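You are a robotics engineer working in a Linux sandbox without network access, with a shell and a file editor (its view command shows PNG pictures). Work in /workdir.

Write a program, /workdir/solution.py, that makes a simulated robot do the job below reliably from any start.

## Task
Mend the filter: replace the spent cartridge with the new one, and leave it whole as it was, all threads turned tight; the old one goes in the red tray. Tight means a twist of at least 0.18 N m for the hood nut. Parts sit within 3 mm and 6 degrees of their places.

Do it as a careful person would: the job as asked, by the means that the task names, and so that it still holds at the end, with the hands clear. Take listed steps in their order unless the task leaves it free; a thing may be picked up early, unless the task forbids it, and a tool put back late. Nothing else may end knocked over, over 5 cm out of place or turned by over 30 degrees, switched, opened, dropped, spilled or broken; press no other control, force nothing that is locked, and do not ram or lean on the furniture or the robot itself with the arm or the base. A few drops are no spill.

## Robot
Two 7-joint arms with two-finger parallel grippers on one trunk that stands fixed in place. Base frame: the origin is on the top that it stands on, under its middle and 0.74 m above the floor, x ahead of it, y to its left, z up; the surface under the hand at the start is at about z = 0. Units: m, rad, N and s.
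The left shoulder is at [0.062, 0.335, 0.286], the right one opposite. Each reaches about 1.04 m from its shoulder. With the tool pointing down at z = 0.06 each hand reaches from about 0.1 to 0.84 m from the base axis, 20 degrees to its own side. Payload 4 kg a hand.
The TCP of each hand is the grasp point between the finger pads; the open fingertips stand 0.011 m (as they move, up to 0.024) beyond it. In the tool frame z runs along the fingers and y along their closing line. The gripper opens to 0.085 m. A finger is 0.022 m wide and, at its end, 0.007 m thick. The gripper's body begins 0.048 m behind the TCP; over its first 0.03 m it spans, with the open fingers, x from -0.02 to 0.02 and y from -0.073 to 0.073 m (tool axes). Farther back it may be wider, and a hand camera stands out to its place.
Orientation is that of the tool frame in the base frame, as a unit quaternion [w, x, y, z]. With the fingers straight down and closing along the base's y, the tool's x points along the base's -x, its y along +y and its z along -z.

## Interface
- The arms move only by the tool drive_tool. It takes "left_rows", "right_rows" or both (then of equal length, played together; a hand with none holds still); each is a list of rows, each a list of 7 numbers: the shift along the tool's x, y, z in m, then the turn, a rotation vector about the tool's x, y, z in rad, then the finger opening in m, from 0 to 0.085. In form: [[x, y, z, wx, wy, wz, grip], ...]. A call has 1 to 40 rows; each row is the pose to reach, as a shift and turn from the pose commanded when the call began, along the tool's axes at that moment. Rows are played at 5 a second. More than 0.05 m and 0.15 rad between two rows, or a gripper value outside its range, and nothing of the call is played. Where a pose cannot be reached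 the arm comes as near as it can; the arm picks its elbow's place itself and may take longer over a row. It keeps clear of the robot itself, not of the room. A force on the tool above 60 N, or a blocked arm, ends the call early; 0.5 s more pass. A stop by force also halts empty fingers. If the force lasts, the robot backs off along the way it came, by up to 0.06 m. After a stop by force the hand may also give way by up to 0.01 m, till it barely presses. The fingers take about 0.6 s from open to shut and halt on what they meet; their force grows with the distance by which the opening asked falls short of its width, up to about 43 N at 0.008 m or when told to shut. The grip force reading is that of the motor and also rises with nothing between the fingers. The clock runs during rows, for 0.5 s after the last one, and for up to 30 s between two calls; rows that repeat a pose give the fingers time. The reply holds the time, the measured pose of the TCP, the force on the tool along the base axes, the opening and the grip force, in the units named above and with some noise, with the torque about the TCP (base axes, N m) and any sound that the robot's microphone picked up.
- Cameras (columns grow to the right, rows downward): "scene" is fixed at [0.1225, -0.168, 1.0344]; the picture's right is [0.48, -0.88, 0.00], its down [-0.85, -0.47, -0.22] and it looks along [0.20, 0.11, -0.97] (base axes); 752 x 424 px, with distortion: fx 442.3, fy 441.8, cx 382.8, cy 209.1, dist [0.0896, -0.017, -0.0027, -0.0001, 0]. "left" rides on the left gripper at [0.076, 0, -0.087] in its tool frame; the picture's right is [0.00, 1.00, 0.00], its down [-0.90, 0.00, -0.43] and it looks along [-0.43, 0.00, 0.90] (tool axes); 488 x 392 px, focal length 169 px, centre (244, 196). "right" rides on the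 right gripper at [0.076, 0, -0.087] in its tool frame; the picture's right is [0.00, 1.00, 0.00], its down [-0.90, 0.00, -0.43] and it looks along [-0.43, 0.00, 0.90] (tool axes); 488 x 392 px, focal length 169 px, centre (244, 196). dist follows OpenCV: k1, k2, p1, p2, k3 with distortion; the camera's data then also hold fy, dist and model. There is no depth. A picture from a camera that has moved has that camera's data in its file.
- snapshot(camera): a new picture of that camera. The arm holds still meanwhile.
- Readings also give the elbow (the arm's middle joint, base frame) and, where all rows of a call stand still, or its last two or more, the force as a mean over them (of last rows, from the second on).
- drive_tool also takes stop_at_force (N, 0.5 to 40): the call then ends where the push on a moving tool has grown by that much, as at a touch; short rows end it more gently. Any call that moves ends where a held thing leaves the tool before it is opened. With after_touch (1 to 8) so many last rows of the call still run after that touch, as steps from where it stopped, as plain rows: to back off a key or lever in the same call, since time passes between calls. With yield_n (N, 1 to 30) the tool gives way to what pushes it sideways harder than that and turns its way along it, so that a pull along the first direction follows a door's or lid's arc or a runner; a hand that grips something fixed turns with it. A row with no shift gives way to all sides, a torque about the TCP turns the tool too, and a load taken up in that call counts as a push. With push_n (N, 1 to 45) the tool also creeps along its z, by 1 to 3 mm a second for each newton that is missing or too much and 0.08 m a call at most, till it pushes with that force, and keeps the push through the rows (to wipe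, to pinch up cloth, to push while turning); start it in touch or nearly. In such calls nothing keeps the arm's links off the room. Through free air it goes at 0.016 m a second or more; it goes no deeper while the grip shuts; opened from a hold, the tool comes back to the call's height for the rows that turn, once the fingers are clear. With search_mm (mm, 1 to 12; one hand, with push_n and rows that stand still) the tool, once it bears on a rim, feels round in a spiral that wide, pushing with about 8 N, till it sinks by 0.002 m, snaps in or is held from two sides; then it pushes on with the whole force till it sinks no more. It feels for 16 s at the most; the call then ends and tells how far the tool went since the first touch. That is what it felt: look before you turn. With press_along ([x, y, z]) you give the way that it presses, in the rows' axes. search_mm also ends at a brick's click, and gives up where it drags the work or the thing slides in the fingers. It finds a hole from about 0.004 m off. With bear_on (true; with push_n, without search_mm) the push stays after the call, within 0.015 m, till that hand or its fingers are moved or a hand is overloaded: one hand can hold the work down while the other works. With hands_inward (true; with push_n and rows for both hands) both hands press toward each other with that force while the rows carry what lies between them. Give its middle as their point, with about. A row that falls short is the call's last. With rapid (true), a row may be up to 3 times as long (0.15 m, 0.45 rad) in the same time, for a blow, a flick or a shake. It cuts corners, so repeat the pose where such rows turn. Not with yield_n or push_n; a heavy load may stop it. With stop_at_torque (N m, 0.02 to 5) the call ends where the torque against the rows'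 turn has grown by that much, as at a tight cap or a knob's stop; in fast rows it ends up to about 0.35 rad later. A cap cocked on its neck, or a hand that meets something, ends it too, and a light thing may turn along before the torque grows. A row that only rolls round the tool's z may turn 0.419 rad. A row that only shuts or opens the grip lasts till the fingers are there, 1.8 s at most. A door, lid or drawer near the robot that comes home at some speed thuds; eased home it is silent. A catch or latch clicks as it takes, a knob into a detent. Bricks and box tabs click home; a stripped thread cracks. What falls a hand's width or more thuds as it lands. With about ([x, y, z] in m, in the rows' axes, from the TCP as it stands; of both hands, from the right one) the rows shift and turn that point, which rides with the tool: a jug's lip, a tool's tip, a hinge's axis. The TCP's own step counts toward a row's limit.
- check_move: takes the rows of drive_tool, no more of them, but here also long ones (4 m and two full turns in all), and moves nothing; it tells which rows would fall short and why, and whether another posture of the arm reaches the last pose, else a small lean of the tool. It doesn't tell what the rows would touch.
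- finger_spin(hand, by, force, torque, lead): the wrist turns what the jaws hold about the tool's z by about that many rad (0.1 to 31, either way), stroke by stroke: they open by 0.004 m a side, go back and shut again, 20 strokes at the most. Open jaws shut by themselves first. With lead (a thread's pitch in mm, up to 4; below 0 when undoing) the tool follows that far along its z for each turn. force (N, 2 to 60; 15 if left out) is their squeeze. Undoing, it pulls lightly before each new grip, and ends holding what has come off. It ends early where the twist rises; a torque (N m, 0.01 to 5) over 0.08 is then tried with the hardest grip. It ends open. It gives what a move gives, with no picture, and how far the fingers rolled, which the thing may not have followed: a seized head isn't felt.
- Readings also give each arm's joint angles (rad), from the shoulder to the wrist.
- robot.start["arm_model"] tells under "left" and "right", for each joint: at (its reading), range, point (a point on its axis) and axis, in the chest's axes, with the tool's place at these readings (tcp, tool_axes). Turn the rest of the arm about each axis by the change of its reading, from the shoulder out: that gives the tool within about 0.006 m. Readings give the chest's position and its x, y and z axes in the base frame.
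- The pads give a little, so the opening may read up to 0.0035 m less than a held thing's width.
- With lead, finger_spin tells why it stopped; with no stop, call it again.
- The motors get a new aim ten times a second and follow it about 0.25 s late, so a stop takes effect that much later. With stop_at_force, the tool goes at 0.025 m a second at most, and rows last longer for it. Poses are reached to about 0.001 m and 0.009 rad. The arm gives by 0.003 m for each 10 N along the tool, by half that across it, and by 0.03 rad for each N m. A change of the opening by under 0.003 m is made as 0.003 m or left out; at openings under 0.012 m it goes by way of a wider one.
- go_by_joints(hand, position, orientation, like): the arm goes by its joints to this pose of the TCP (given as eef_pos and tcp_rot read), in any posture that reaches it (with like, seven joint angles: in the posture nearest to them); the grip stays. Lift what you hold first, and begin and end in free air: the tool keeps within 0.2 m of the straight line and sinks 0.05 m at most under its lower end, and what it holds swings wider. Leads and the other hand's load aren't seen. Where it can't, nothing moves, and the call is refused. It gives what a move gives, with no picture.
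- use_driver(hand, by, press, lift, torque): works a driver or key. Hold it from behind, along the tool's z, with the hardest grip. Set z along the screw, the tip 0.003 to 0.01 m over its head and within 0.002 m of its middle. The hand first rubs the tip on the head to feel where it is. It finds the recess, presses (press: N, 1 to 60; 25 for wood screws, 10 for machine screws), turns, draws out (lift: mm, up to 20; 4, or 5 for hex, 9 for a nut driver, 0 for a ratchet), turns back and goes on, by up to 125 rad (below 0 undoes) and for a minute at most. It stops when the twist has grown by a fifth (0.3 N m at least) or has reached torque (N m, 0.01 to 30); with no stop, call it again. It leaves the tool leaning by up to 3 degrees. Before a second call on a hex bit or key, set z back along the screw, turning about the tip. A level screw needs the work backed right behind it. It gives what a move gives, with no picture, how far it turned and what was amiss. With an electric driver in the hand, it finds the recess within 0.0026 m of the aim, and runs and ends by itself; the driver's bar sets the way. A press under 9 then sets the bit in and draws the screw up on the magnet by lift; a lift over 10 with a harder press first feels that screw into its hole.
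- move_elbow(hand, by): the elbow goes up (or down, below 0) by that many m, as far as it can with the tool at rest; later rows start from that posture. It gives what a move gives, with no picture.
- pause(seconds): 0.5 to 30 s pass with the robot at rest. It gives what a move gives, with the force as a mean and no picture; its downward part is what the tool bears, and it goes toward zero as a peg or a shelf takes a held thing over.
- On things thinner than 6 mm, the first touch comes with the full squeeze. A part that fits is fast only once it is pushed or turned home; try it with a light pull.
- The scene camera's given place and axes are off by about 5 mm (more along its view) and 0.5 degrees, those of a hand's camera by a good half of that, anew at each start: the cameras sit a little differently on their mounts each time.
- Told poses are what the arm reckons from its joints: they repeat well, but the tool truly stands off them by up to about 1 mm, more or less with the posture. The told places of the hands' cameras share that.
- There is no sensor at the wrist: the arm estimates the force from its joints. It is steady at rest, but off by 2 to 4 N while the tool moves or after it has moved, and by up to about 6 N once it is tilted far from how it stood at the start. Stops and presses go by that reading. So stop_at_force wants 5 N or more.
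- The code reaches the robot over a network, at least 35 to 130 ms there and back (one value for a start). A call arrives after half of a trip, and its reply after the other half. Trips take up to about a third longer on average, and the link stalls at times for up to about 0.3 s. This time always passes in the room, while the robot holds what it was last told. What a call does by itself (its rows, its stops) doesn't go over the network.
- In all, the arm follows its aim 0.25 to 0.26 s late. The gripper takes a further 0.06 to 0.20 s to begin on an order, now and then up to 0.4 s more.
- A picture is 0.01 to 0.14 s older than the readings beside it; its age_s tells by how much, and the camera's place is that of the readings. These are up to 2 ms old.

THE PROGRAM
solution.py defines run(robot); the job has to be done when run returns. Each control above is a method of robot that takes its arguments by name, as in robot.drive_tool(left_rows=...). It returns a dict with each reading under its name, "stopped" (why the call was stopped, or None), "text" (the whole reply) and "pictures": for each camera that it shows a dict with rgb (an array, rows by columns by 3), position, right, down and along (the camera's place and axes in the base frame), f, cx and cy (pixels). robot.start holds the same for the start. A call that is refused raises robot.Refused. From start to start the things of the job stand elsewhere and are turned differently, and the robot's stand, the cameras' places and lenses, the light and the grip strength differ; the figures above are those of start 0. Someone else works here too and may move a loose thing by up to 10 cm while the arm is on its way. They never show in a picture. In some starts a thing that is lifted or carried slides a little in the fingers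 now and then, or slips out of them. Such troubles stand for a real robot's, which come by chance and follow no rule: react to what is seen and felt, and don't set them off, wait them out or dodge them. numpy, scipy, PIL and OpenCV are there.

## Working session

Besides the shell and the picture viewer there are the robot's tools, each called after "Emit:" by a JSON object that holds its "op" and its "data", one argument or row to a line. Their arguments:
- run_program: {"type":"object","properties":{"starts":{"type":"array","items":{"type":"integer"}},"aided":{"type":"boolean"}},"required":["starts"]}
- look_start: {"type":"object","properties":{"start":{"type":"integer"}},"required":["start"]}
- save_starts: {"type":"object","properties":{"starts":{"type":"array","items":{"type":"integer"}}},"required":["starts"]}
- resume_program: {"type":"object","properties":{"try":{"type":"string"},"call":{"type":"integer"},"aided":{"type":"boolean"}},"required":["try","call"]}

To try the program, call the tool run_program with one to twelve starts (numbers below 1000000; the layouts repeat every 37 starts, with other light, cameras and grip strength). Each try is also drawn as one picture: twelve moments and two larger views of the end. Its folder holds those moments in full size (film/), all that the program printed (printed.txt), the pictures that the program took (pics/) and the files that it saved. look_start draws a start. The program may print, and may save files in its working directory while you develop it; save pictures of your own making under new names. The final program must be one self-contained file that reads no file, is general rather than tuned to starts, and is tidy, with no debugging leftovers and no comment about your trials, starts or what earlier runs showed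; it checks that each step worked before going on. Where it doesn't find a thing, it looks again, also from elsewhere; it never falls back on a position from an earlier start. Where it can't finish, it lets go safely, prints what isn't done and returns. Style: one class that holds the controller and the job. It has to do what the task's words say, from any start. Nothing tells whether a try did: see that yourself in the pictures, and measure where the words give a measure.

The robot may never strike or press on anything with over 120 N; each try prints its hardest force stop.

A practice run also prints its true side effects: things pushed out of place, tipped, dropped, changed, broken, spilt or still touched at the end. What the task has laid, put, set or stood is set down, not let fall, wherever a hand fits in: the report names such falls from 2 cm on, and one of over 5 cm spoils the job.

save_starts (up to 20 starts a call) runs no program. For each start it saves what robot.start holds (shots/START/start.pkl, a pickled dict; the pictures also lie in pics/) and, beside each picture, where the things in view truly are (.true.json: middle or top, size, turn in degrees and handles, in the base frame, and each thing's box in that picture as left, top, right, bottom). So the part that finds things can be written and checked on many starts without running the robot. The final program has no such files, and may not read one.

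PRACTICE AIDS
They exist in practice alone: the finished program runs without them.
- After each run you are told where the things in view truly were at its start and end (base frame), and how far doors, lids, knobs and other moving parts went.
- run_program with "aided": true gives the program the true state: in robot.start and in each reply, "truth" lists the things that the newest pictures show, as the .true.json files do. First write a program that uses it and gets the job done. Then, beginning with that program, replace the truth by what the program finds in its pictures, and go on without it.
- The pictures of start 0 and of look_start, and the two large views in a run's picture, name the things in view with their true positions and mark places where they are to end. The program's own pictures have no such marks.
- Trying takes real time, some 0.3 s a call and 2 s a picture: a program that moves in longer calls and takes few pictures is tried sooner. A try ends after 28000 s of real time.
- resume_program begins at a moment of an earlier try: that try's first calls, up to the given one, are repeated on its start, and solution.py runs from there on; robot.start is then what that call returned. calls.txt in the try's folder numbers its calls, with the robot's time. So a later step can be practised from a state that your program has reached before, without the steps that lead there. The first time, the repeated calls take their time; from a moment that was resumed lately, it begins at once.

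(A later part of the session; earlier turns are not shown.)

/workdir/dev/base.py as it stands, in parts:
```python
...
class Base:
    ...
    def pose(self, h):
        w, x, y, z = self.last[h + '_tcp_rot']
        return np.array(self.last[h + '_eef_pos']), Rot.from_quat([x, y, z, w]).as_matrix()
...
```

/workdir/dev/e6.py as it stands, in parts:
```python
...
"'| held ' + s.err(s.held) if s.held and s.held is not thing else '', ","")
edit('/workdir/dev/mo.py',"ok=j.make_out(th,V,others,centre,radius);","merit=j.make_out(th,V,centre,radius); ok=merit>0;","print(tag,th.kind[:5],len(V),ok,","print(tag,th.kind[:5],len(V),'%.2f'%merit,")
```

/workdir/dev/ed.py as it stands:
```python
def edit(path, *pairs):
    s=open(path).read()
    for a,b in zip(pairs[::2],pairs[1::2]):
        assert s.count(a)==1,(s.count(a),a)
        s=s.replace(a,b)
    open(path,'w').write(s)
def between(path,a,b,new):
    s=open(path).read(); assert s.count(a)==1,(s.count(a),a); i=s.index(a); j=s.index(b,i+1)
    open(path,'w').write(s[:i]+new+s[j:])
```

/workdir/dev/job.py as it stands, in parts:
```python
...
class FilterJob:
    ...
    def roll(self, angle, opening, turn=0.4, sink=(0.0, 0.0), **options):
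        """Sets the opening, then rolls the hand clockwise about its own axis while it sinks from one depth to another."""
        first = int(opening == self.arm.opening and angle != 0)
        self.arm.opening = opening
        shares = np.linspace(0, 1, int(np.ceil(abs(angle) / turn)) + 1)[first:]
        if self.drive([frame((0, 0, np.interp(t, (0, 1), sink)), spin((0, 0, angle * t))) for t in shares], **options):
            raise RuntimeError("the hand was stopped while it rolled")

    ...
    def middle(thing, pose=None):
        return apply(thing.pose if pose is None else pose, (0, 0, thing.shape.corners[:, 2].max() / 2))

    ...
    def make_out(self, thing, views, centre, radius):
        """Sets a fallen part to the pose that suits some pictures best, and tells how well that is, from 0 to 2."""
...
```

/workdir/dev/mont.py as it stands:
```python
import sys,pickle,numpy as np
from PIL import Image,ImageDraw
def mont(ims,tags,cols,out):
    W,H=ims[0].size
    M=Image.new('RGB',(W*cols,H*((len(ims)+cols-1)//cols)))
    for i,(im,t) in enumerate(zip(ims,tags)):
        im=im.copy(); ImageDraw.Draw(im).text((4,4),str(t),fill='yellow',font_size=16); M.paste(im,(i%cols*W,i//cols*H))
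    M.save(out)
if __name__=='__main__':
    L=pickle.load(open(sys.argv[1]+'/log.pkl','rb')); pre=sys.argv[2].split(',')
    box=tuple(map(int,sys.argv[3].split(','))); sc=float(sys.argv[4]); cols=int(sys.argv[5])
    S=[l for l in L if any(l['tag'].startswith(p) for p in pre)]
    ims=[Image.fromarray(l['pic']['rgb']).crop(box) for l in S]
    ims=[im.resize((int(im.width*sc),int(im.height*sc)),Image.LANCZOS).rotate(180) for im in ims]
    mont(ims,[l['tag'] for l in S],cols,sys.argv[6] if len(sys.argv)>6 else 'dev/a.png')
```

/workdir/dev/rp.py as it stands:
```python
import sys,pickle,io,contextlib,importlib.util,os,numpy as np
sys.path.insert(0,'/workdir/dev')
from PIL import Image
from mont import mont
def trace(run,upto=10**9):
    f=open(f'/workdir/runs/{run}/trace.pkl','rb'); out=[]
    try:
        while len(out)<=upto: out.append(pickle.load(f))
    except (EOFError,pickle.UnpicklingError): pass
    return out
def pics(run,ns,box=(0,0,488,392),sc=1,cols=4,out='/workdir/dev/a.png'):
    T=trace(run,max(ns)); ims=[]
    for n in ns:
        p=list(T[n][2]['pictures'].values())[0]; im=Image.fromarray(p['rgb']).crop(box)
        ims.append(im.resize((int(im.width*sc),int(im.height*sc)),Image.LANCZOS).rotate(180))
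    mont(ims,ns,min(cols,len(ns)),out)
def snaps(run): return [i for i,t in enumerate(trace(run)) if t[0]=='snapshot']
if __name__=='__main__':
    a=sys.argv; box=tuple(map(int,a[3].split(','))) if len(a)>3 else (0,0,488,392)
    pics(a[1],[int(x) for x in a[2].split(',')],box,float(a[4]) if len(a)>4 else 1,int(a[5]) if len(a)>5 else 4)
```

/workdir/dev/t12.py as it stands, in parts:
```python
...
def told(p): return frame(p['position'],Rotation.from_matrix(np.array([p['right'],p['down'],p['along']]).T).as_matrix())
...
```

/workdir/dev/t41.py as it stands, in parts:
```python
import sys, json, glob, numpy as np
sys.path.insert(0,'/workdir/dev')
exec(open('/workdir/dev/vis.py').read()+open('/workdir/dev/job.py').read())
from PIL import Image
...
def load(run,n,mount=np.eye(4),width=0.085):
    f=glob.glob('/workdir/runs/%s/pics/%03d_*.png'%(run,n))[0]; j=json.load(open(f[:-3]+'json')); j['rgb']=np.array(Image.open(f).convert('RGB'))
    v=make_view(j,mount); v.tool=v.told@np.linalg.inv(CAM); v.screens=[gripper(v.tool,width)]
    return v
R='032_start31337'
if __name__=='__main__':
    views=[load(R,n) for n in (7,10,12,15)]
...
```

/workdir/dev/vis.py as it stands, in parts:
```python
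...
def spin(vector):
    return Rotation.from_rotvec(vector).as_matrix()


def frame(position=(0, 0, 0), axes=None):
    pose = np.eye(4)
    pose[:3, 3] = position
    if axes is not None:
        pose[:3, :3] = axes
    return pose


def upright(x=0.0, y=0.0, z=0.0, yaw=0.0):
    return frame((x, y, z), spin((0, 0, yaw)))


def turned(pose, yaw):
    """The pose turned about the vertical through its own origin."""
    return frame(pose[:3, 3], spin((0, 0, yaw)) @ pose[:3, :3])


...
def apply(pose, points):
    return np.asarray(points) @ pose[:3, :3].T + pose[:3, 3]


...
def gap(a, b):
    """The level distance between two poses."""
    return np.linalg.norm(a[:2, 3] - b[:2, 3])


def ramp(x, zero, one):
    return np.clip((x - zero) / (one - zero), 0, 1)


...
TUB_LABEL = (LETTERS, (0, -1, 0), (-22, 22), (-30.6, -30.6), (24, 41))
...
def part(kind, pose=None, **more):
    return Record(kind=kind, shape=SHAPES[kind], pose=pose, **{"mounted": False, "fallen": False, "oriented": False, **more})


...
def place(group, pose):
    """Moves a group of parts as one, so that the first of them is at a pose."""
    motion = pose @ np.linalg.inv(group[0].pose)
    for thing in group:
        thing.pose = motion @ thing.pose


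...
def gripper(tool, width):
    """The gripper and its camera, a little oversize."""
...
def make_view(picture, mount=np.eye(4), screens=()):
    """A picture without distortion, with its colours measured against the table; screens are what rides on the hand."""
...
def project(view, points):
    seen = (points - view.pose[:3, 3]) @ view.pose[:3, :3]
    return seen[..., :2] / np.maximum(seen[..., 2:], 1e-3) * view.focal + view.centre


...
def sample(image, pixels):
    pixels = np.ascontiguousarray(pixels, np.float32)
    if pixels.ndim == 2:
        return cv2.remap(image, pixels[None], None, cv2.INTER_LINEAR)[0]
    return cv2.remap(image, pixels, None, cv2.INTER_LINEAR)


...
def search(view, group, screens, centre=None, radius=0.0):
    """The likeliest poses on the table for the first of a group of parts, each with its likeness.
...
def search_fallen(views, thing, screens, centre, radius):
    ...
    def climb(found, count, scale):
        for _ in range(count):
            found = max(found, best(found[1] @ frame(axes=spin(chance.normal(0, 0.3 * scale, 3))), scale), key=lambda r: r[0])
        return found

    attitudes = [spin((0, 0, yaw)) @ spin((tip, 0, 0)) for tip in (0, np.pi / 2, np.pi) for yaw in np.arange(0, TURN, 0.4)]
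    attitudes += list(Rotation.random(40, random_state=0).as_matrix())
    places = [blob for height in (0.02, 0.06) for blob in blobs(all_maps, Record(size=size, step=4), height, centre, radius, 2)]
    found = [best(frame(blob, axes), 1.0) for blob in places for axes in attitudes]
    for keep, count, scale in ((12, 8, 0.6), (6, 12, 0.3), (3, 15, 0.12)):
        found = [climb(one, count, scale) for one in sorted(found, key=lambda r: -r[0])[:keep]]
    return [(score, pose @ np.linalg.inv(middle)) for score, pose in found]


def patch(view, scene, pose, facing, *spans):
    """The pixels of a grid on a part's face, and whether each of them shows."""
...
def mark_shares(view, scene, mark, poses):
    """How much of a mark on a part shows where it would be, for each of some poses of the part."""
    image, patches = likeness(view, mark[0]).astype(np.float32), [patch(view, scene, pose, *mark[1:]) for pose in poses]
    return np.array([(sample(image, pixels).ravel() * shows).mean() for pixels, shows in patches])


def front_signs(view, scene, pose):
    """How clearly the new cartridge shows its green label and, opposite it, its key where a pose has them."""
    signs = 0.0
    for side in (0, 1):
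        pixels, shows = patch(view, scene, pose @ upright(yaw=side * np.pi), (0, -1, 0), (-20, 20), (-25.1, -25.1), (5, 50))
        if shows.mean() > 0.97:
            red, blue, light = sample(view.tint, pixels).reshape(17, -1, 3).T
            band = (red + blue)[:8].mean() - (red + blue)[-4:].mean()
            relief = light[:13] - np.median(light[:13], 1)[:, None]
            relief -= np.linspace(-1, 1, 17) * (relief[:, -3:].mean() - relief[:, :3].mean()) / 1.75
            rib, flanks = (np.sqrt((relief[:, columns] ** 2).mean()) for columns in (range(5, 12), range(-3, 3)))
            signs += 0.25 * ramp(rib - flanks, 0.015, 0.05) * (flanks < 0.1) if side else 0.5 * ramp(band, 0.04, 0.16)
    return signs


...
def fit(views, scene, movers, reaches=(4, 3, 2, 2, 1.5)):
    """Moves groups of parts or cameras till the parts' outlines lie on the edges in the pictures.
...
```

```bash
cd /workdir && cp dev/vis.py dev/vis_v5.py && python - <<'E'
import sys; sys.path.insert(0,'dev')
from ed import edit
edit('dev/vis.py','''    for keep, count, scale in ((12, 8, 0.6), (6, 12, 0.3), (3, 15, 0.12)):
        found = [climb(one, count, scale) for one in sorted(found, key=lambda r: -r[0])[:keep]]
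''','''    for keep, count, scale in ((6, 8, 0.6), (3, 12, 0.3), (2, 15, 0.12)):
        # Upright, lying and upturned poses may look much alike, so the best of each kind stay in the running.
        ranks = [sorted((r for r in found if round(r[1][2, 2]) == up), key=lambda r: -r[0]) for up in (1, 0, -1)]
        found = [climb(one, count, scale) for rank in ranks for one in rank[:keep]]
''')
E
time python dev/t41.py | tail -6
cat > dev/t42.py <<'E'
"""t42.py visfile kind out: bench of make_out"""
import sys,time,glob,pickle,re; sys.path.insert(0,'/workdir/dev')
import numpy as np
src=open('/workdir/dev/mo.py').read().split("if __name__")[0].replace("/workdir/dev/vis.py",sys.argv[1])
exec(src)
out={}
for f in sorted(glob.glob('/workdir/runs/*/mo*.pkl')):
    try: j,th,V,others,centre,radius,t=load(f)
    except Exception as e: continue
    if th.kind not in sys.argv[2].split(',') or t is None or np.linalg.norm((t['centre']-centre)[:2])>radius: continue
    j.leaflet=next((o for o in others if o.kind=='leaflet'),part('leaflet')); j.arms=[Record(shoulder=np.array([9,9,9.]))]; j.arm=None
    t0=time.time(); merit=j.make_out(th,V,centre,radius)
    e=np.linalg.norm(j.middle(th)-t['centre'])*1e3; tl=np.degrees(np.arccos(np.clip(th.pose[2,2],-1,1)))
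    out[f]=(th.kind,merit,e,tl,t['tilt'],t['centre'][2],time.time()-t0)
    print(f[14:],th.kind,len(V),'m%.2f e%.1f tilt %.0f/%s z%.0f %.0fs'%(merit,e,tl,t['tilt'],t['centre'][2]*1e3,time.time()-t0),flush=True)
pickle.dump(out,open(sys.argv[3],'wb'))
E
export OMP_NUM_THREADS=1 OPENBLAS_NUM_THREADS=1
(timeout 550 python dev/t42.py /workdir/dev/vis_v5.py hood dev/h_old.pkl > dev/o0.txt 2>&1 &) ; timeout 550 python dev/t42.py /workdir/dev/vis.py hood dev/h_new.pkl > dev/o1.txt 2>&1; paste dev/o0.txt <(cut -d' ' -f4- dev/o1.txt)
```

```text
0.89 0.68 [0.1957 0.0408 0.058 ] 10.9 26.1 0.9
0.9 0.82 [0.1961 0.0409 0.0591] 13.7 29.6 0.87
0.76 0.36 [0.2009 0.0389 0.0638] 64.7 74.0 -0.28
0.76 0.32 [0.179  0.0405 0.0663] 75.2 76.7 -0.23
0.82 0.43 [0.1954 0.0417 0.068 ] 16.7 6.3 -0.99
0.82 0.37 [0.1859 0.041  0.0789] 20.7 23.4 -0.92
020_start3/mo162.pkl hood 4 m1.69 e1.5 tilt 179/180 z20 9s	m1.69 e1.5 tilt 179/180 z20 11s
020_start3/mo169.pkl hood 3 m1.70 e1.1 tilt 180/180 z20 5s	m1.70 e1.1 tilt 180/180 z20 7s
020_start3/mo190.pkl hood 3 m1.68 e1.1 tilt 179/180 z20 6s	m1.69 e1.1 tilt 179/180 z20 8s
020_start7/mo162.pkl hood 4 m1.54 e1.4 tilt 1/0 z66 7s	m1.54 e1.4 tilt 1/0 z66 10s
020_start7/mo178.pkl hood 4 m1.49 e0.6 tilt 0/0 z66 9s	m1.51 e0.5 tilt 0/0 z66 11s
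020_start7/mo186.pkl hood 4 m1.38 e2.3 tilt 0/0 z66 7s	m1.38 e2.3 tilt 0/0 z66 9s
020_start7/mo202.pkl hood 4 m1.56 e1.2 tilt 0/0 z66 8s	m1.56 e1.2 tilt 0/0 z66 11s
020_start7/mo226.pkl hood 4 m1.43 e2.1 tilt 0/0 z66 7s	m1.43 e2.1 tilt 0/0 z66 9s
020_start7/mo236.pkl hood 4 m1.52 e1.5 tilt 1/0 z66 6s	m1.51 e1.5 tilt 1/0 z66 10s
020_start7/mo252.pkl hood 4 m1.53 e0.7 tilt 0/0 z66 8s	m1.53 e0.7 tilt 0/0 z66 11s
020_start7/mo260.pkl hood 4 m1.36 e2.4 tilt 0/0 z66 7s	m1.38 e2.4 tilt 0/0 z66 10s
020_start7/mo276.pkl hood 4 m1.53 e1.2 tilt 0/0 z66 6s	m1.54 e1.2 tilt 0/0 z66 9s
020_start7/mo300.pkl hood 4 m1.42 e2.1 tilt 0/0 z66 6s	m1.42 e2.1 tilt 0/0 z66 10s
020_start7/mo310.pkl hood 4 m1.53 e1.3 tilt 1/0 z66 7s	m1.52 e1.3 tilt 1/0 z66 9s
020_start7/mo326.pkl hood 4 m1.52 e0.6 tilt 0/0 z66 8s	m1.53 e0.6 tilt 0/0 z66 10s
020_start7/mo334.pkl hood 4 m1.39 e2.3 tilt 0/0 z66 6s	m1.40 e2.4 tilt 0/0 z66 9s
020_start7/mo350.pkl hood 4 m1.55 e1.0 tilt 0/0 z66 8s	m1.55 e1.0 tilt 0/0 z66 11s
020_start7/mo374.pkl hood 4 m1.44 e2.3 tilt 0/0 z66 7s	m1.42 e2.3 tilt 0/0 z66 9s
020_start7/mo384.pkl hood 4 m1.49 e1.7 tilt 1/0 z66 6s	m1.50 e1.6 tilt 0/0 z66 8s
020_start7/mo400.pkl hood 4 m1.53 e0.8 tilt 0/0 z66 7s	m1.54 e0.8 tilt 0/0 z66 9s
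020_start7/mo408.pkl hood 4 m1.39 e2.4 tilt 0/0 z66 6s	m1.40 e2.4 tilt 0/0 z66 8s
020_start7/mo424.pkl hood 4 m1.54 e1.5 tilt 0/0 z66 9s	m1.55 e1.5 tilt 0/0 z66 10s
020_start7/mo448.pkl hood 4 m1.41 e2.1 tilt 0/0 z66 7s	m1.42 e2.1 tilt 0/0 z66 8s
021_start0/mo152.pkl hood 2 m1.56 e1.6 tilt 0/0 z66 3s	m1.56 e1.6 tilt 0/0 z66 4s
021_start0/mo185.pkl hood 2 m1.59 e2.4 tilt 1/0 z66 4s	m1.59 e2.4 tilt 0/0 z66 5s
021_start0/mo277.pkl hood 2 m1.54 e0.9 tilt 0/0 z66 3s	m1.58 e1.0 tilt 0/0 z66 4s
021_start0/mo294.pkl hood 2 m1.63 e3.8 tilt 1/0 z66 3s	m1.66 e2.3 tilt 2/0 z66 4s
021_start0/mo314.pkl hood 2 m1.59 e1.0 tilt 1/0 z66 3s	m1.60 e1.0 tilt 1/0 z66 4s
021_start10/mo218.pkl hood 4 m1.63 e1.2 tilt 0/0 z20 7s	m1.62 e1.2 tilt 0/0 z20 9s
021_start10/mo239.pkl hood 3 m1.68 e1.1 tilt 180/180 z20 6s	m1.68 e1.1 tilt 180/180 z20 8s
021_start10/mo247.pkl hood 4 m1.73 e0.9 tilt 180/180 z20 6s	m1.73 e0.9 tilt 180/180 z20 8s
021_start10/mo272.pkl hood 4 m1.74 e0.9 tilt 180/180 z20 7s	m1.74 e0.9 tilt 180/180 z20 9s
021_start10/mo393.pkl hood 4 m1.78 e0.7 tilt 90/90 z31 7s	m1.78 e0.7 tilt 90/90 z31 9s
021_start10/mo415.pkl hood 4 m1.77 e0.5 tilt 131/132 z65 9s	m1.78 e0.5 tilt 131/132 z65 12s
021_start10/mo423.pkl hood 4 m1.68 e0.4 tilt 131/132 z65 6s	m1.67 e0.4 tilt 131/132 z65 8s
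021_start10/mo447.pkl hood 4 m1.70 e0.6 tilt 133/134 z66 7s	m1.71 e0.6 tilt 133/134 z66 11s
021_start10/mo475.pkl hood 4 m1.67 e0.7 tilt 90/90 z31 8s	m1.68 e0.7 tilt 90/90 z31 11s
021_start14/mo161.pkl hood 3 m1.63 e0.8 tilt 0/0 z66 5s	m1.64 e0.9 tilt 0/0 z66 8s
021_start14/mo209.pkl hood 3 m1.65 e0.7 tilt 0/0 z66 5s	m1.65 e0.7 tilt 0/0 z66 8s
021_start14/mo235.pkl hood 3 m1.65 e0.7 tilt 0/0 z66 5s	m1.66 e0.7 tilt 0/0 z66 8s
021_start20/mo235.pkl hood 4 m1.62 e1.3 tilt 1/0 z20 8s	m1.62 e1.4 tilt 1/0 z20 11s
021_start20/mo256.pkl hood 4 m1.57 e1.3 tilt 8/8 z24 7s	m1.57 e1.3 tilt 8/8 z24 11s
021_start20/mo264.pkl hood 4 m1.62 e1.5 tilt 9/8 z24 5s	m1.63 e1.6 tilt 9/8 z24 9s
021_start20/mo367.pkl hood 3 m1.55 e0.9 tilt 164/164 z26 4s	m1.55 e0.9 tilt 164/164 z26 7s
021_start20/mo385.pkl hood 3 m1.54 e0.7 tilt 164/164 z26 4s	m1.54 e0.7 tilt 164/164 z26 7s
021_start29/mo146.pkl hood 3 m1.59 e0.5 tilt 0/0 z66 5s	m1.59 e0.5 tilt 0/0 z66 7s
021_start29/mo171.pkl hood 3 m1.11 e16.0 tilt 169/28 z90 6s	m1.10 e16.1 tilt 164/28 z90 8s
021_start29/mo189.pkl hood 3 m1.11 e15.7 tilt 165/28 z90 6s	m1.14 e14.8 tilt 150/28 z90 7s
021_start29/mo195.pkl hood 3 m1.13 e12.7 tilt 78/28 z90 6s	m1.06 e15.4 tilt 63/28 z90 6s
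021_start29/mo421.pkl hood 3 m1.13 e14.3 tilt 153/28 z90 6s	m1.10 e16.9 tilt 167/28 z90 7s
021_start29/mo427.pkl hood 3 m1.08 e9.2 tilt 74/28 z90 7s	m1.06 e9.7 tilt 78/28 z90 7s
021_start29/mo445.pkl hood 3 m1.09 e16.0 tilt 167/28 z90 6s	m1.09 e15.7 tilt 170/28 z90 7s
021_start29/mo451.pkl hood 3 m1.07 e12.1 tilt 70/28 z90 5s	m1.07 e15.6 tilt 82/28 z90 6s
021_start29/mo463.pkl hood 3 m1.12 e13.4 tilt 177/28 z90 6s	m1.11 e13.2 tilt 177/28 z90 7s
021_start29/mo469.pkl hood 3 m1.11 e24.7 tilt 84/28 z90 6s	m1.11 e9.0 tilt 4/28 z90 7s
021_start29/mo489.pkl hood 3 m1.15 e14.0 tilt 150/28 z90 7s	m1.14 e14.1 tilt 152/28 z90 8s
021_start29/mo495.pkl hood 3 m1.09 e13.2 tilt 70/28 z90 6s	m1.16 e12.4 tilt 80/28 z90 8s
021_start29/mo507.pkl hood 3 m1.12 e14.7 tilt 135/28 z90 6s	m1.10 e12.6 tilt 178/28 z90 8s
021_start29/mo513.pkl hood 3 m1.11 e21.7 tilt 88/28 z90 5s	m1.08 e13.7 tilt 39/28 z90 8s
021_start29/mo532.pkl hood 3 m1.11 e16.1 tilt 167/28 z90 6s	m1.11 e14.8 tilt 165/28 z90 8s
021_start29/mo538.pkl hood 3 m1.09 e9.6 tilt 73/28 z90 5s	m1.06 e7.7 tilt 77/28 z90 8s
021_start29/mo550.pkl hood 3 m1.12 e13.5 tilt 177/28 z90 6s	m1.13 e15.1 tilt 138/28 z90 8s
021_start29/mo556.pkl hood 3 m1.09 e25.1 tilt 85/28 z90 5s	m1.10 e9.0 tilt 5/28 z90 8s
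021_start29/mo568.pkl hood 2 m0.97 e23.9 tilt 96/28 z90 3s	m1.18 e5.6 tilt 24/28 z90 5s
021_start29/mo586.pkl hood 3 m1.12 e16.0 tilt 168/28 z90 6s	m1.14 e6.7 tilt 35/28 z90 9s
021_start29/mo592.pkl hood 3 m1.14 e11.6 tilt 81/28 z90 5s	m1.10 e10.5 tilt 79/28 z90 7s
021_start29/mo604.pkl hood 3 m1.11 e13.6 tilt 177/28 z90 5s	
021_start29/mo610.pkl hood 3 m1.08 e23.9 tilt 87/28 z90 5s	
021_start29/mo622.pkl hood 2 m0.96 e16.3 tilt 98/28 z90 3s	
021_start29/mo640.pkl hood 3 m1.13 e15.8 tilt 168/28 z90 5s	
021_start29/mo646.pkl hood 3 m1.11 e9.6 tilt 72/28 z90 5s	
021_start29/mo658.pkl hood 3 m1.12 e13.2 tilt 134/28 z90 5s	
021_start29/mo664.pkl hood 3 m1.05 e23.7 tilt 90/28 z90 5s	
021_start29/mo676.pkl hood 2 m0.95 e22.3 tilt 77/28 z90 3s	
021_start35/mo238.pkl hood 2 m1.69 e1.0 tilt 112/111 z30 3s	
021_start35/mo261.pkl hood 4 m1.63 e1.2 tilt 0/0 z20 8s	
021_start35/mo269.pkl hood 4 m1.70 e1.0 tilt 0/0 z20 5s	
021_start35/mo384.pkl hood 4 m1.61 e0.7 tilt 1/0 z20 7s	
021_start35/mo400.pkl hood 4 m1.61 e0.6 tilt 1/0 z20 7s	
021_start35/mo415.pkl hood 4 m1.60 e0.6 tilt 1/0 z20 7s	
021_start6/mo220.pkl hood 3 m1.61 e1.1 tilt 0/0 z66 5s	
021_start6/mo240.pkl hood 3 m1.62 e1.2 tilt 0/0 z66 5s	
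021_start6/mo299.pkl hood 2 m1.56 e1.7 tilt 1/0 z66 3s	
021_start6/mo313.pkl hood 3 m1.68 e1.6 tilt 0/0 z66 5s	
021_start6/mo319.pkl hood 2 m1.48 e3.3 tilt 3/0 z66 4s	
021_start6/mo332.pkl hood 2 m1.70 e1.5 tilt 1/0 z66 5s	
021_start6/mo338.pkl hood 2 m1.43 e2.9 tilt 5/0 z66 4s	
023_start30/mo163.pkl hood 4 m1.70 e0.5 tilt 0/0 z20 8s	
024_start14/mo207.pkl hood 4 m1.67 e1.1 tilt 171/171 z24 6s	
024_start14/mo266.pkl hood 4 m1.75 e0.7 tilt 90/90 z31 9s	
024_start14/mo316.pkl hood 4 m1.73 e1.0 tilt 180/180 z20 9s	
real	0m11.178s
user	0m11.392s
sys	0m0.090s
```

```bash
cd /workdir && cat > dev/t43.py <<'E'
import sys; sys.path.insert(0,'/workdir/dev')
from mo import *
np.set_printoptions(precision=3)
ims=[]
for n in (171,189):
    j,th,V,others,centre,radius,t=load('/workdir/runs/021_start29/mo%d.pkl'%n)
    print(t,centre,radius,[(o.kind,o.pose[:3,3],o.mounted) for o in others])
    for v in V:
        p=project(v,np.array(t['centre'])).astype(int); print(v.pose[:3,3],p)
        ims.append(Image.fromarray(v.rgb.astype(np.uint8)).crop((p[0]-100,p[1]-100,p[0]+100,p[1]+100)).resize((500,500),Image.LANCZOS).rotate(180))
mont(ims,list(range(len(ims))),3,'/workdir/dev/a.png')
E
python dev/t43.py
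```

```text
{'name': 'fan hood', 'centre': [0.455, 0.376, 0.09], 'size': [0.134, 0.062, 0.04], 'yaw': 174.0, 'tilt': 28, 'foot_top_z': [0.041, 0.138]} [0.423 0.385 0.02 ] 0.15 [('tub', array([ 0.547,  0.428, -0.   ]), True), ('nut', array([0.504, 0.518, 0.   ]), np.False_), ('nut', array([0.517, 0.379, 0.052]), np.True_), ('spent cartridge', array([0.547, 0.428, 0.008]), np.True_), ('new cartridge', array([ 0.4  ,  0.365, -0.   ]), np.False_), ('tray', array([0.754, 0.564, 0.   ]), np.False_), ('leaflet', array([0.649, 0.241, 0.   ]), np.False_)]
[0.519 0.309 0.255] [231 206]
[0.498 0.481 0.255] [269 220]
[0.326 0.46  0.254] [252 248]
{'name': 'fan hood', 'centre': [0.455, 0.376, 0.09], 'size': [0.134, 0.062, 0.04], 'yaw': 174.0, 'tilt': 28, 'foot_top_z': [0.041, 0.138]} [0.423 0.385 0.02 ] 0.15 [('tub', array([ 0.547,  0.428, -0.   ]), True), ('nut', array([0.504, 0.518, 0.   ]), np.False_), ('nut', array([0.517, 0.379, 0.052]), np.True_), ('spent cartridge', array([0.547, 0.428, 0.008]), np.True_), ('new cartridge', array([ 0.4  ,  0.365, -0.   ]), np.False_), ('tray', array([0.754, 0.564, 0.   ]), np.False_), ('leaflet', array([0.649, 0.241, 0.   ]), np.False_)]
[0.518 0.31  0.254] [231 205]
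[0.499 0.482 0.254] [269 221]
[0.326 0.461 0.254] [251 249]
```

View /workdir/dev/a.png

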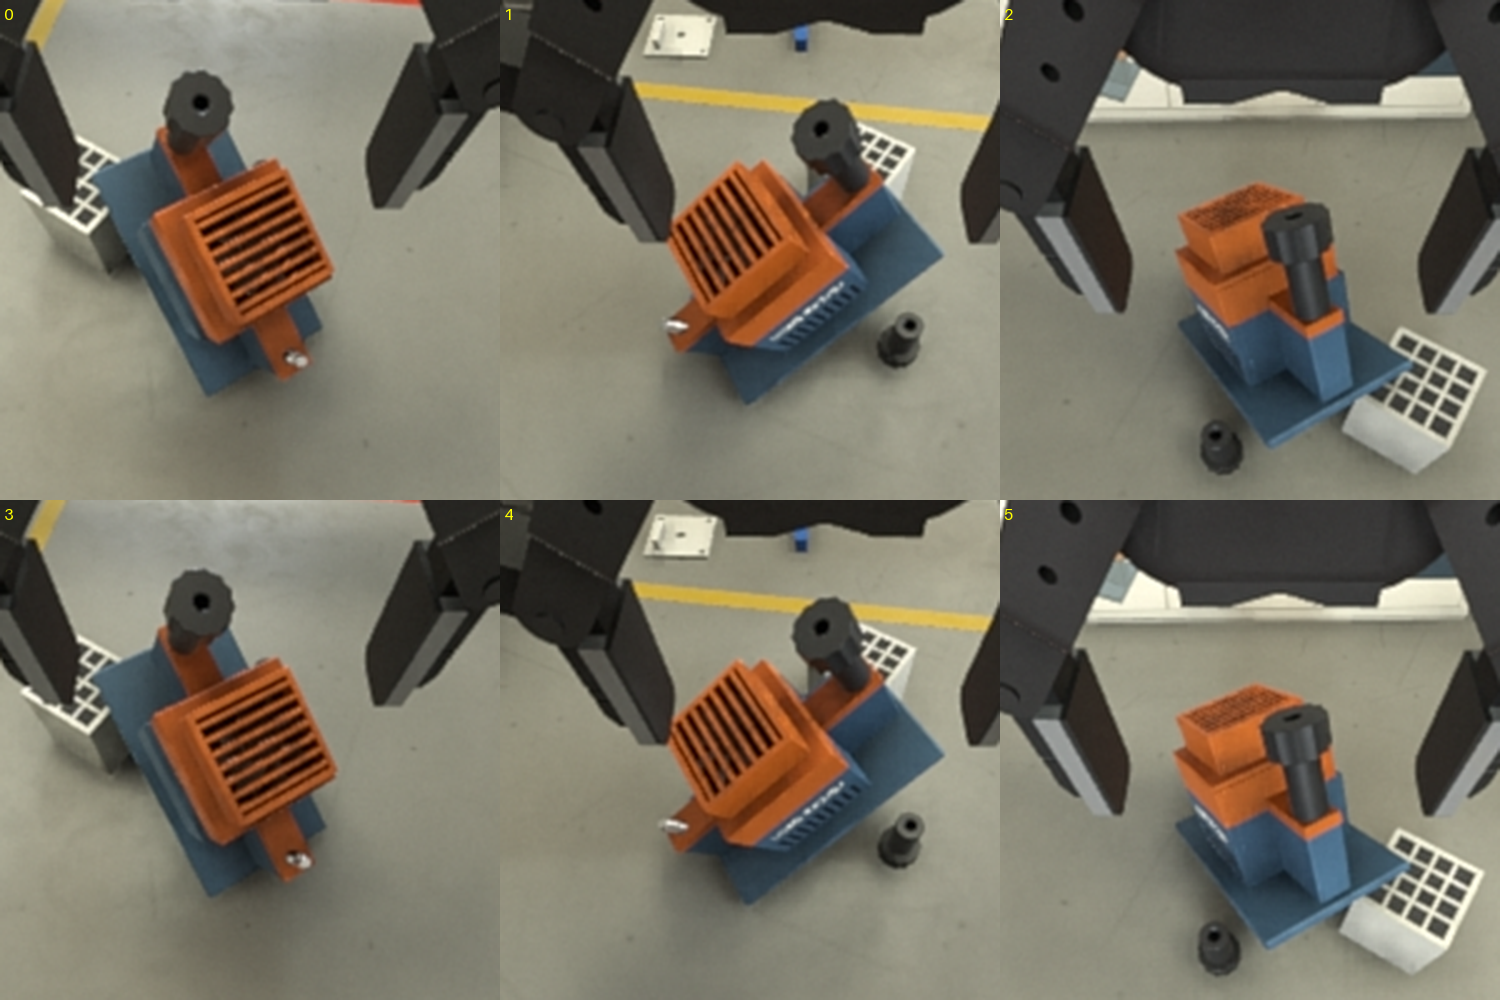

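```bash
cd /workdir && grep -h " mount " runs/0[23]*/log.txt | grep -o "True\|False" | sort | uniq -c; cat > dev/t44.py <<'E'
"""collects hand views of the tub with truth"""
import sys,glob,pickle,re; sys.path.insert(0,'/workdir/dev')
from rp import trace
import numpy as np
exec(open('/workdir/dev/vis.py').read()+open('/workdir/dev/job.py').read())
out=[]
for d in sorted(glob.glob('/workdir/runs/029_*')+glob.glob('/workdir/runs/03[01]_*')):
    run=d.split('/')[-1]; log=open(d+'/log.txt').read().split('\n')
    mounts={}
    steps={l.split('STEP ')[1].split(' @')[0]:int(l.split()[0]) for l in log if ' STEP ' in l}
    for l in log:
        m=re.search(r' mount (\w+) \[(.*?)\] \[(.*?)\]',l)
        if m: mounts[m[1]]=frame(np.array(m[2].split(),float)*1e-3,spin(np.array(m[3].split(),float)*1e-3))
    T=trace(run,steps['put the hood on'])
    cam={h:None for h in ('left','right')}
    def tool(r,h): return frame(r[h+'_eef_pos'],Rotation.from_quat(np.roll(r[h+'_tcp_rot'],-1)).as_matrix())
    for h in cam: cam[h]=np.linalg.inv(tool(T[0][2],h))@make_view(T[0][2]['pictures'][h]).told
    last=T[0][2]
    for n,(name,kw,r) in enumerate(T):
        if name=='drive_tool' and isinstance(r,dict): last=r
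        if name!='snapshot' or kw['camera'] not in mounts: continue
        h=kw['camera']; tr=r['truth']; tr=tr['things'] if isinstance(tr,dict) else tr
        tub=[t for t in tr if t['name']=='filter tub']
        if not tub or not (n<steps['take the first nut off'] or n>steps['put the spent cartridge in the tray']): continue
        if n>steps['take the first nut off'] and last[h+'_grasp_force']>8 and last[h+'_width']<0.06: continue
        p=r['pictures'][h]
        if np.linalg.norm(np.array(p['position'])[:2]-tub[0]['centre'][:2])>.2: continue
        out.append((run,n,n<steps['take the first nut off'],p,mounts[h],cam[h],last[h+'_width'],tr))
    print(run,len(out),flush=True)
pickle.dump(out,open('/workdir/dev/tv.pkl','wb'))
E
timeout 560 python dev/t44.py | tail -3
```

```text
    111 True
031_start139 325
031_start140 336
031_start141 348
```

```bash
cd /workdir && cat > dev/t45.py <<'E'
import sys,glob,pickle,re; sys.path.insert(0,'/workdir/dev')
import numpy as np
exec(open('/workdir/dev/vis.py').read()+open('/workdir/dev/job.py').read())
np.set_printoptions(precision=2,suppress=True,linewidth=200)
D=pickle.load(open('/workdir/dev/tv.pkl','rb')); out=[]
print(D[0][7][:2])
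for run,n,closed,p,mount,cam,w,tr in D:
    v=make_view(p,mount); v.screens=[gripper(v.told@np.linalg.inv(cam),w)]
    t=[t for t in tr if t['name']=='filter tub'][0]
    pose=upright(*t['centre'][:2],0,np.radians(t['yaw']))
    tub=part('tub',pose); sc=[tub]
    if closed: sc+=[part('hood',pose@upright(z=.046)),part('nut',pose@upright(.058,0,.052)),part('nut',pose@upright(-.058,0,.052))]
    g=list(sc)
    for t in tr:
        if t['name']=='new cartridge' and gap(frame(t['centre']),pose)<.005: sc.append(part('new cartridge',pose@upright(z=.008)))
    fit([v],sc,[(g,(.003,.003,0,0,0,.05))]); pose=tub.pose; f=[]; lab=[]
    for yaw in (0,np.pi):
        place(g,turned(pose,yaw)); fit([v],sc,[(g,(.003,.003,0,0,0,.05))]); f.append(tub.fitted)
        lab.append(mark_shares(v,sc,TUB_LABEL,[turned(tub.pose,-yaw),turned(tub.pose,np.pi-yaw)]))
    e=apply(np.linalg.inv(pose),v.pose[:3,3]); way=e-(0,np.sign(e[1])*.031,.032)
    out.append((closed,len(sc),way[1]/np.linalg.norm(way),f,np.array(lab)))
    print(run,n,'closed' if closed else 'empty' if len(sc)==1 else 'full',(e*1e3).round(0),'facing %.2f'%out[-1][2],'fit',np.array(f),'lab',*lab)
pickle.dump(out,open('/workdir/dev/tv2.pkl','wb'))
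E
timeout 560 python dev/t45.py > dev/o0.txt; head -1 dev/o0.txt; grep -c . dev/o0.txt; grep empty dev/o0.txt | head -70
```

```text
[{'name': 'filter tub', 'centre': [0.41, -0.122, 0.033], 'size': [0.142, 0.084, 0.066], 'yaw': -123.0, 'tilt': 0, 'foot_top_z': [0.0, 0.066]}, {'name': 'new cartridge', 'centre': [0.256, 0.034, 0.028], 'size': [0.05, 0.054, 0.056], 'yaw': 50.0, 'tilt': 0, 'foot_top_z': [0.0, 0.056]}]
349
029_start17 170 empty [ -1.  71. 216.] facing 0.21 fit [0.62 0.55] lab [0.   0.08] [0.   0.08]
029_start17 173 empty [  1.  72. 181.] facing 0.26 fit [0.7  0.64] lab [0.   0.04] [0.   0.04]
029_start17 175 empty [  2.  72. 145.] facing 0.34 fit [0.59 0.47] lab [0. 0.] [0. 0.]
029_start17 193 empty [   1. -129.  218.] facing -0.47 fit [0.82 0.74] lab [0.22 0.  ] [0.21 0.  ]
029_start20 163 empty [ -0.  73. 227.] facing 0.21 fit [0.6  0.54] lab [0.   0.17] [0.   0.17]
029_start20 165 empty [ -1.  74. 191.] facing 0.26 fit [0.66 0.61] lab [0.   0.08] [0.   0.07]
029_start20 167 empty [  0.  74. 156.] facing 0.33 fit [0.65 0.51] lab [0.   0.02] [0.   0.02]
029_start21 163 empty [ 77.   0. 229.] facing -0.14 fit [0.59 0.59] lab [0. 0.] [0. 0.]
029_start21 165 empty [ 78.   2. 193.] facing -0.16 fit [0.53 0.38] lab [0. 0.] [0. 0.]
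029_start21 167 empty [ 77.   2. 158.] facing -0.19 fit [0.53 0.36] lab [0. 0.] [0. 0.]
029_start21 181 empty [-118.   59.  230.] facing 0.12 fit [0.89 0.69] lab [0. 0.] [0. 0.]
029_start21 183 empty [-117.   58.  229.] facing 0.12 fit [0.85 0.67] lab [0. 0.] [0. 0.]
029_start21 187 empty [ 92. -54. 229.] facing -0.11 fit [0.8  0.63] lab [0. 0.] [0. 0.]
029_start23 183 empty [ -1.  73. 224.] facing 0.22 fit [0.65 0.66] lab [0.  0.1] [0.  0.1]
029_start23 185 empty [ -1.  74. 188.] facing 0.26 fit [0.67 0.6 ] lab [0. 0.] [0. 0.]
029_start23 187 empty [ -1.  73. 153.] facing 0.33 fit [0.72 0.61] lab [0.   0.01] [0.   0.01]
029_start23 201 empty [-171.   67.  224.] facing 0.14 fit [0.8  0.67] lab [0. 0.] [0. 0.]
029_start23 203 empty [-171.   66.  225.] facing 0.13 fit [0.79 0.7 ] lab [0. 0.] [0. 0.]
029_start24 163 empty [ 77.  -0. 228.] facing 0.14 fit [0.58 0.57] lab [0. 0.] [0. 0.]
029_start24 165 empty [ 77.  -0. 192.] facing 0.17 fit [0.55 0.38] lab [0. 0.] [0. 0.]
029_start24 167 empty [ 79.   0. 156.] facing -0.21 fit [0.52 0.41] lab [0. 0.] [0. 0.]
029_start24 187 empty [168. -92. 228.] facing -0.23 fit [0.62 0.55] lab [0.03 0.  ] [0.03 0.  ]
029_start24 189 empty [169. -94. 184.] facing -0.27 fit [0.65 0.57] lab [0.22 0.  ] [0.22 0.  ]
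029_start24 191 empty [170. -93. 149.] facing -0.29 fit [0.46 0.42] lab [0.22 0.  ] [0.21 0.  ]
029_start26 164 empty [ 75.  -0. 227.] facing 0.15 fit [0.67 0.59] lab [0. 0.] [0. 0.]
029_start26 166 empty [ 75.   0. 191.] facing -0.17 fit [0.64 0.49] lab [0. 0.] [0. 0.]
029_start26 168 empty [ 75.   1. 156.] facing -0.20 fit [0.58 0.49] lab [0. 0.] [0. 0.]
029_start26 188 empty [105.  89. 228.] facing 0.25 fit [0.81 0.67] lab [0.   0.13] [0.   0.13]
029_start26 190 empty [106.  89. 182.] facing 0.30 fit [0.81 0.65] lab [0.   0.07] [0.   0.06]
029_start26 192 empty [105.  88. 149.] facing 0.34 fit [0.76 0.55] lab [0.   0.02] [0.   0.02]
029_start31 164 empty [ 78.   0. 229.] facing -0.14 fit [0.64 0.58] lab [0. 0.] [0. 0.]
029_start31 167 empty [ 79.   5. 192.] facing -0.15 fit [0.55 0.47] lab [0. 0.] [0. 0.]
029_start31 169 empty [ 78.   4. 157.] facing -0.18 fit [0.49 0.37] lab [0. 0.] [0. 0.]
029_start31 187 empty [ 131. -137.  229.] facing -0.41 fit [0.78 0.67] lab [0.33 0.  ] [0.33 0.  ]
029_start31 189 empty [ 64. -80. 229.] facing -0.23 fit [0.81 0.72] lab [0.24 0.  ] [0.24 0.  ]
029_start31 191 empty [ 65. -80. 184.] facing -0.29 fit [0.83 0.73] lab [0.33 0.  ] [0.33 0.  ]
029_start31 193 empty [ 64. -82. 149.] facing -0.36 fit [0.74 0.67] lab [0.2 0. ] [0.19 0.  ]
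029_start32 161 empty [-78.   2. 229.] facing -0.14 fit [0.77 0.69] lab [0. 0.] [0. 0.]
029_start32 163 empty [-79.   2. 194.] facing -0.16 fit [0.66 0.54] lab [0. 0.] [0. 0.]
029_start32 165 empty [-78.   2. 157.] facing -0.19 fit [0.62 0.47] lab [0. 0.] [0. 0.]
029_start33 162 empty [ -4.  79. 230.] facing 0.24 fit [0.75 0.68] lab [0.   0.14] [0.   0.13]
029_start33 164 empty [ -2.  79. 194.] facing 0.28 fit [0.76 0.68] lab [0.   0.09] [0.   0.09]
029_start33 166 empty [ -2.  79. 158.] facing 0.35 fit [0.73 0.63] lab [0.   0.06] [0.   0.05]
029_start33 180 empty [-182.    1.  230.] facing -0.11 fit [0.8  0.71] lab [0. 0.] [0. 0.]
029_start33 182 empty [-182.    2.  229.] facing -0.11 fit [0.78 0.73] lab [0. 0.] [0. 0.]
029_start34 162 empty [ 77.   4. 224.] facing -0.13 fit [0.61 0.65] lab [0. 0.] [0. 0.]
029_start34 165 empty [ 77.   0. 188.] facing -0.17 fit [0.63 0.51] lab [0. 0.] [0. 0.]
029_start34 167 empty [ 78.   1. 153.] facing -0.20 fit [0.61 0.49] lab [0. 0.] [0. 0.]
029_start36 162 empty [ 76.   4. 232.] facing -0.13 fit [0.7  0.68] lab [0. 0.] [0. 0.]
029_start36 165 empty [ 77.   1. 194.] facing -0.17 fit [0.63 0.48] lab [0. 0.] [0. 0.]
029_start36 167 empty [ 77.   2. 159.] facing -0.19 fit [0.58 0.45] lab [0. 0.] [0. 0.]
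029_start36 181 empty [-118.   45.  231.] facing 0.06 fit [0.95 0.72] lab [0. 0.] [0. 0.]
029_start36 183 empty [-130.   33.  230.] facing 0.01 fit [0.95 0.86] lab [0. 0.] [0. 0.]
029_start36 185 empty [152.   3. 230.] facing -0.11 fit [0.87 0.77] lab [0. 0.] [0. 0.]
029_start6 164 empty [ 74.   1. 226.] facing -0.14 fit [0.72 0.7 ] lab [0. 0.] [0. 0.]
029_start6 166 empty [ 73.   0. 189.] facing -0.18 fit [0.71 0.53] lab [0. 0.] [0. 0.]
029_start6 168 empty [ 74.  -0. 155.] facing 0.21 fit [0.61 0.52] lab [0. 0.] [0. 0.]
030_start111 162 empty [ 73.   5. 226.] facing -0.13 fit [0.68 0.63] lab [0. 0.] [0. 0.]
030_start111 164 empty [ 73.   3. 190.] facing -0.16 fit [0.61 0.44] lab [0. 0.] [0. 0.]
030_start111 166 empty [ 73.   3. 154.] facing -0.20 fit [0.56 0.46] lab [0. 0.] [0. 0.]
030_start112 162 empty [ 77.   3. 229.] facing -0.13 fit [0.73 0.68] lab [0. 0.] [0. 0.]
030_start112 164 empty [ 77.   4. 193.] facing -0.15 fit [0.64 0.53] lab [0. 0.] [0. 0.]
030_start112 166 empty [ 78.   3. 157.] facing -0.19 fit [0.62 0.48] lab [0. 0.] [0. 0.]
030_start112 181 empty [-178.   61.  228.] facing 0.11 fit [0.88 0.75] lab [0. 0.] [0. 0.]
030_start112 183 empty [-179.   61.  228.] facing 0.11 fit [0.86 0.74] lab [0. 0.] [0. 0.]
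030_start113 182 empty [ 80.   0. 230.] facing -0.14 fit [0.72 0.67] lab [0. 0.] [0. 0.]
030_start113 185 empty [ 79.  -0. 194.] facing 0.17 fit [0.66 0.52] lab [0. 0.] [0. 0.]
030_start113 187 empty [ 79.  -0. 159.] facing 0.20 fit [0.6  0.47] lab [0. 0.] [0. 0.]
030_start113 201 empty [-77. 161. 231.] facing 0.52 fit [0.82 0.66] lab [0.   0.03] [0.   0.04]
030_start113 203 empty [-76. 161. 230.] facing 0.52 fit [0.85 0.69] lab [0.   0.03] [0.   0.03]
```

```bash
cd /workdir && python - <<'E'
import pickle,numpy as np
D=pickle.load(open('dev/tv2.pkl','rb'))
np.set_printoptions(precision=2,suppress=True,linewidth=200)
for name,sel in (('closed',lambda d:d[0]),('empty',lambda d:not d[0] and d[1]==1),('full',lambda d:not d[0] and d[1]>1)):
    S=[d for d in D if sel(d)]
    if not S: continue
    fa=np.array([d[2] for d in S]); df=np.array([d[3][0]-d[3][1] for d in S]); lab=np.array([d[4][0] for d in S])
    print(name,len(S),'fit diff pct',np.percentile(df,[0,1,5,25,50,75,100]))
    for lo,hi in ((.15,.25),(.25,.3),(.3,.35),(.35,.45),(.45,1)):
        a=(fa>lo)&(fa<=hi); b=(-fa>lo)&(-fa<=hi)
        print('  ',lo,hi,'false',a.sum(),np.percentile(lab[a,1],[50,90,100]) if a.any() else '','true',b.sum(),np.percentile(lab[b,0],[0,10,50]) if b.any() else '')
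E
```

```text
closed 110 fit diff pct [-0.18 -0.11 -0.07 -0.02  0.05  0.09  0.18]
   0.15 0.25 false 2 [0.07 0.1  0.11] true 4 [0.61 0.61 0.66]
   0.25 0.3 false 2 [0.14 0.25 0.28] true 3 [0.55 0.56 0.6 ]
   0.3 0.35 false 2 [0.02 0.02 0.02] true 5 [0.45 0.46 0.52]
   0.35 0.45 false 28 [0.   0.08 0.23] true 26 [0.38 0.4  0.44]
   0.45 1 false 0  true 0 
empty 202 fit diff pct [-0.04 -0.02 -0.    0.06  0.1   0.14  0.26]
   0.15 0.25 false 39 [0.   0.1  0.17] true 30 [0. 0. 0.]
   0.25 0.3 false 16 [0.07 0.13 0.16] true 4 [0.22 0.22 0.27]
   0.3 0.35 false 13 [0.01 0.02 0.11] true 1 [0.3 0.3 0.3]
   0.35 0.45 false 10 [0.02 0.09 0.14] true 7 [0.  0.  0.2]
   0.45 1 false 9 [0.   0.04 0.04] true 2 [0.   0.02 0.11]
full 36 fit diff pct [-0.02 -0.01  0.    0.02  0.05  0.08  0.13]
   0.15 0.25 false 19 [0.02 0.15 0.18] true 7 [0.14 0.17 0.27]
   0.25 0.3 false 0  true 0 
   0.3 0.35 false 0  true 0 
   0.35 0.45 false 0  true 0 
   0.45 1 false 0  true 0 
```

```bash
cd /workdir && python - <<'E'
import sys; sys.path.insert(0,'dev')
from ed import edit
edit('dev/vis.py','''def front_signs(view, scene, pose):''','''def slot_sign(view, scene, pose):
    """How clearly the empty tub shows the slot for the key, dark in its rim, where a pose has it."""
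    pixels, shows = patch(view, scene, pose, (0, 0, 1), (-15, 15), (28.5, 28.5), (46, 46))
    light = sample(view.tint, pixels)[:, 2]
    return shows.all() * ramp(np.median(light) - light[5:8].mean(), 0.1, 0.8)


def front_signs(view, scene, pose):''')
E
cat > dev/t46.py <<'E'
import sys,glob,pickle,re; sys.path.insert(0,'/workdir/dev')
import numpy as np
exec(open('/workdir/dev/vis.py').read()+open('/workdir/dev/job.py').read())
np.set_printoptions(precision=2,suppress=True,linewidth=200)
D=pickle.load(open('/workdir/dev/tv.pkl','rb')); out=[]
for run,n,closed,p,mount,cam,w,tr in D:
    if closed: continue
    t=[t for t in tr if t['name']=='filter tub'][0]
    pose=upright(*t['centre'][:2],0,np.radians(t['yaw']))
    if any('cartridge' in t['name'] and gap(frame(t['centre']),pose)<.02 for t in tr): continue
    v=make_view(p,mount); v.screens=[gripper(v.told@np.linalg.inv(cam),w)]
    tub=part('tub',pose); sc=[tub]; s=[]
    for yaw in (0,np.pi):
        tub.pose=turned(pose,yaw); fit([v],sc,[(sc,(.003,.003,0,0,0,.05))])
        s+=[slot_sign(v,sc,turned(tub.pose,a-yaw)) for a in (0,np.pi)]
    e=apply(np.linalg.inv(pose),v.pose[:3,3])
    out.append(s); print(run,n,(e*1e3).round(0),np.array(s))
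out=np.array(out); print(len(out)); print(np.percentile(out,[0,5,25,50,75,95,100],axis=0))
E
timeout 560 python dev/t46.py | tail -60
```

```text
030_start115 191 [-35. -34. 145.] [0. 0. 0. 0.]
030_start116 181 [-132.  -63.  223.] [0. 0. 0. 0.]
030_start116 183 [-131.  -62.  222.] [0. 0. 0. 0.]
030_start118 187 [-53. 162. 257.] [0.35 0.   0.34 0.  ]
030_start118 189 [-96. 174. 233.] [0. 0. 0. 0.]
030_start118 193 [-49.  89. 231.] [0.31 0.   0.33 0.  ]
030_start118 195 [-49.  90. 189.] [0.32 0.   0.36 0.  ]
030_start118 197 [-49.  89. 152.] [0.56 0.   0.58 0.  ]
030_start119 187 [-107.   40.  229.] [0. 0. 0. 0.]
030_start119 189 [-107.   40.  185.] [0. 0. 0. 0.]
030_start119 191 [-108.   40.  150.] [0. 0. 0. 0.]
030_start120 183 [ 37. 193. 226.] [0. 0. 0. 0.]
030_start120 185 [ 36. 193. 182.] [0. 0. 0. 0.]
030_start120 187 [ 36. 193. 147.] [0. 0. 0. 0.]
030_start121 202 [ 75.  19. 223.] [1. 0. 1. 0.]
030_start121 204 [156.  21. 224.] [1. 0. 1. 0.]
030_start121 206 [155.  21. 179.] [0.21 0.   0.2  0.  ]
030_start121 210 [166.  17. 225.] [0. 0. 0. 0.]
030_start122 187 [  93. -124.  230.] [1. 0. 1. 0.]
030_start122 189 [-24.  -2. 229.] [1. 0. 1. 0.]
030_start122 191 [ 30. -72. 230.] [0.97 0.   0.99 0.  ]
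030_start122 193 [ 30. -71. 185.] [0.98 0.   0.98 0.  ]
030_start122 195 [ 30. -71. 150.] [0. 0. 0. 0.]
030_start123 183 [-146.  132.  227.] [1. 0. 1. 0.]
030_start123 185 [-129.  -52.  229.] [1. 0. 1. 0.]
030_start123 187 [-129.  -52.  185.] [1. 0. 1. 0.]
030_start123 189 [-129.  -51.  150.] [0. 0. 0. 0.]
031_start124 187 [199.  13. 224.] [1. 0. 1. 0.]
031_start125 182 [  34. -125.  227.] [0. 0. 0. 0.]
031_start125 184 [ 122. -124.  228.] [0. 0. 0. 0.]
031_start125 186 [ 121. -123.  183.] [0. 0. 0. 0.]
031_start125 188 [ 122. -123.  148.] [0. 0. 0. 0.]
031_start129 185 [ 82. 121. 224.] [0.65 0.   0.66 0.  ]
031_start129 187 [ 81. 121. 180.] [0. 0. 0. 0.]
031_start129 189 [ 81. 121. 145.] [0. 0. 0. 0.]
031_start130 181 [-187.   11.  228.] [0. 0. 0. 0.]
031_start130 183 [-186.   12.  228.] [0. 0. 0. 0.]
031_start136 187 [ 23.  83. 228.] [0.51 0.   0.5  0.  ]
031_start136 189 [ 23.  83. 183.] [0.6  0.   0.61 0.  ]
031_start136 191 [ 21.  82. 148.] [0.38 0.   0.44 0.  ]
031_start139 186 [141.  69. 229.] [0. 0. 0. 0.]
031_start139 188 [142.  70. 185.] [0. 0. 0. 0.]
031_start139 190 [143.  70. 149.] [0. 0. 0. 0.]
031_start140 181 [160.  24. 218.] [1. 0. 1. 0.]
031_start140 183 [ 96. -36. 218.] [0. 0. 0. 0.]
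031_start140 185 [ 96. -36. 175.] [0. 0. 0. 0.]
031_start140 187 [ 97. -35. 139.] [0. 0. 0. 0.]
031_start141 185 [ 52.  91. 230.] [0.52 0.   0.52 0.  ]
031_start141 187 [  8.   6. 231.] [0.72 0.   0.71 0.  ]
031_start141 189 [ 94.  26. 231.] [1. 0. 1. 0.]
031_start141 191 [ 94.  27. 186.] [1. 0. 1. 0.]
031_start141 193 [ 94.  26. 152.] [1. 0. 1. 0.]
88
[[0.   0.   0.   0.  ]
 [0.   0.   0.   0.  ]
 [0.   0.   0.   0.  ]
 [0.32 0.   0.34 0.  ]
 [1.   0.   1.   0.  ]
 [1.   0.   1.   0.  ]
 [1.   0.   1.   0.  ]]
```

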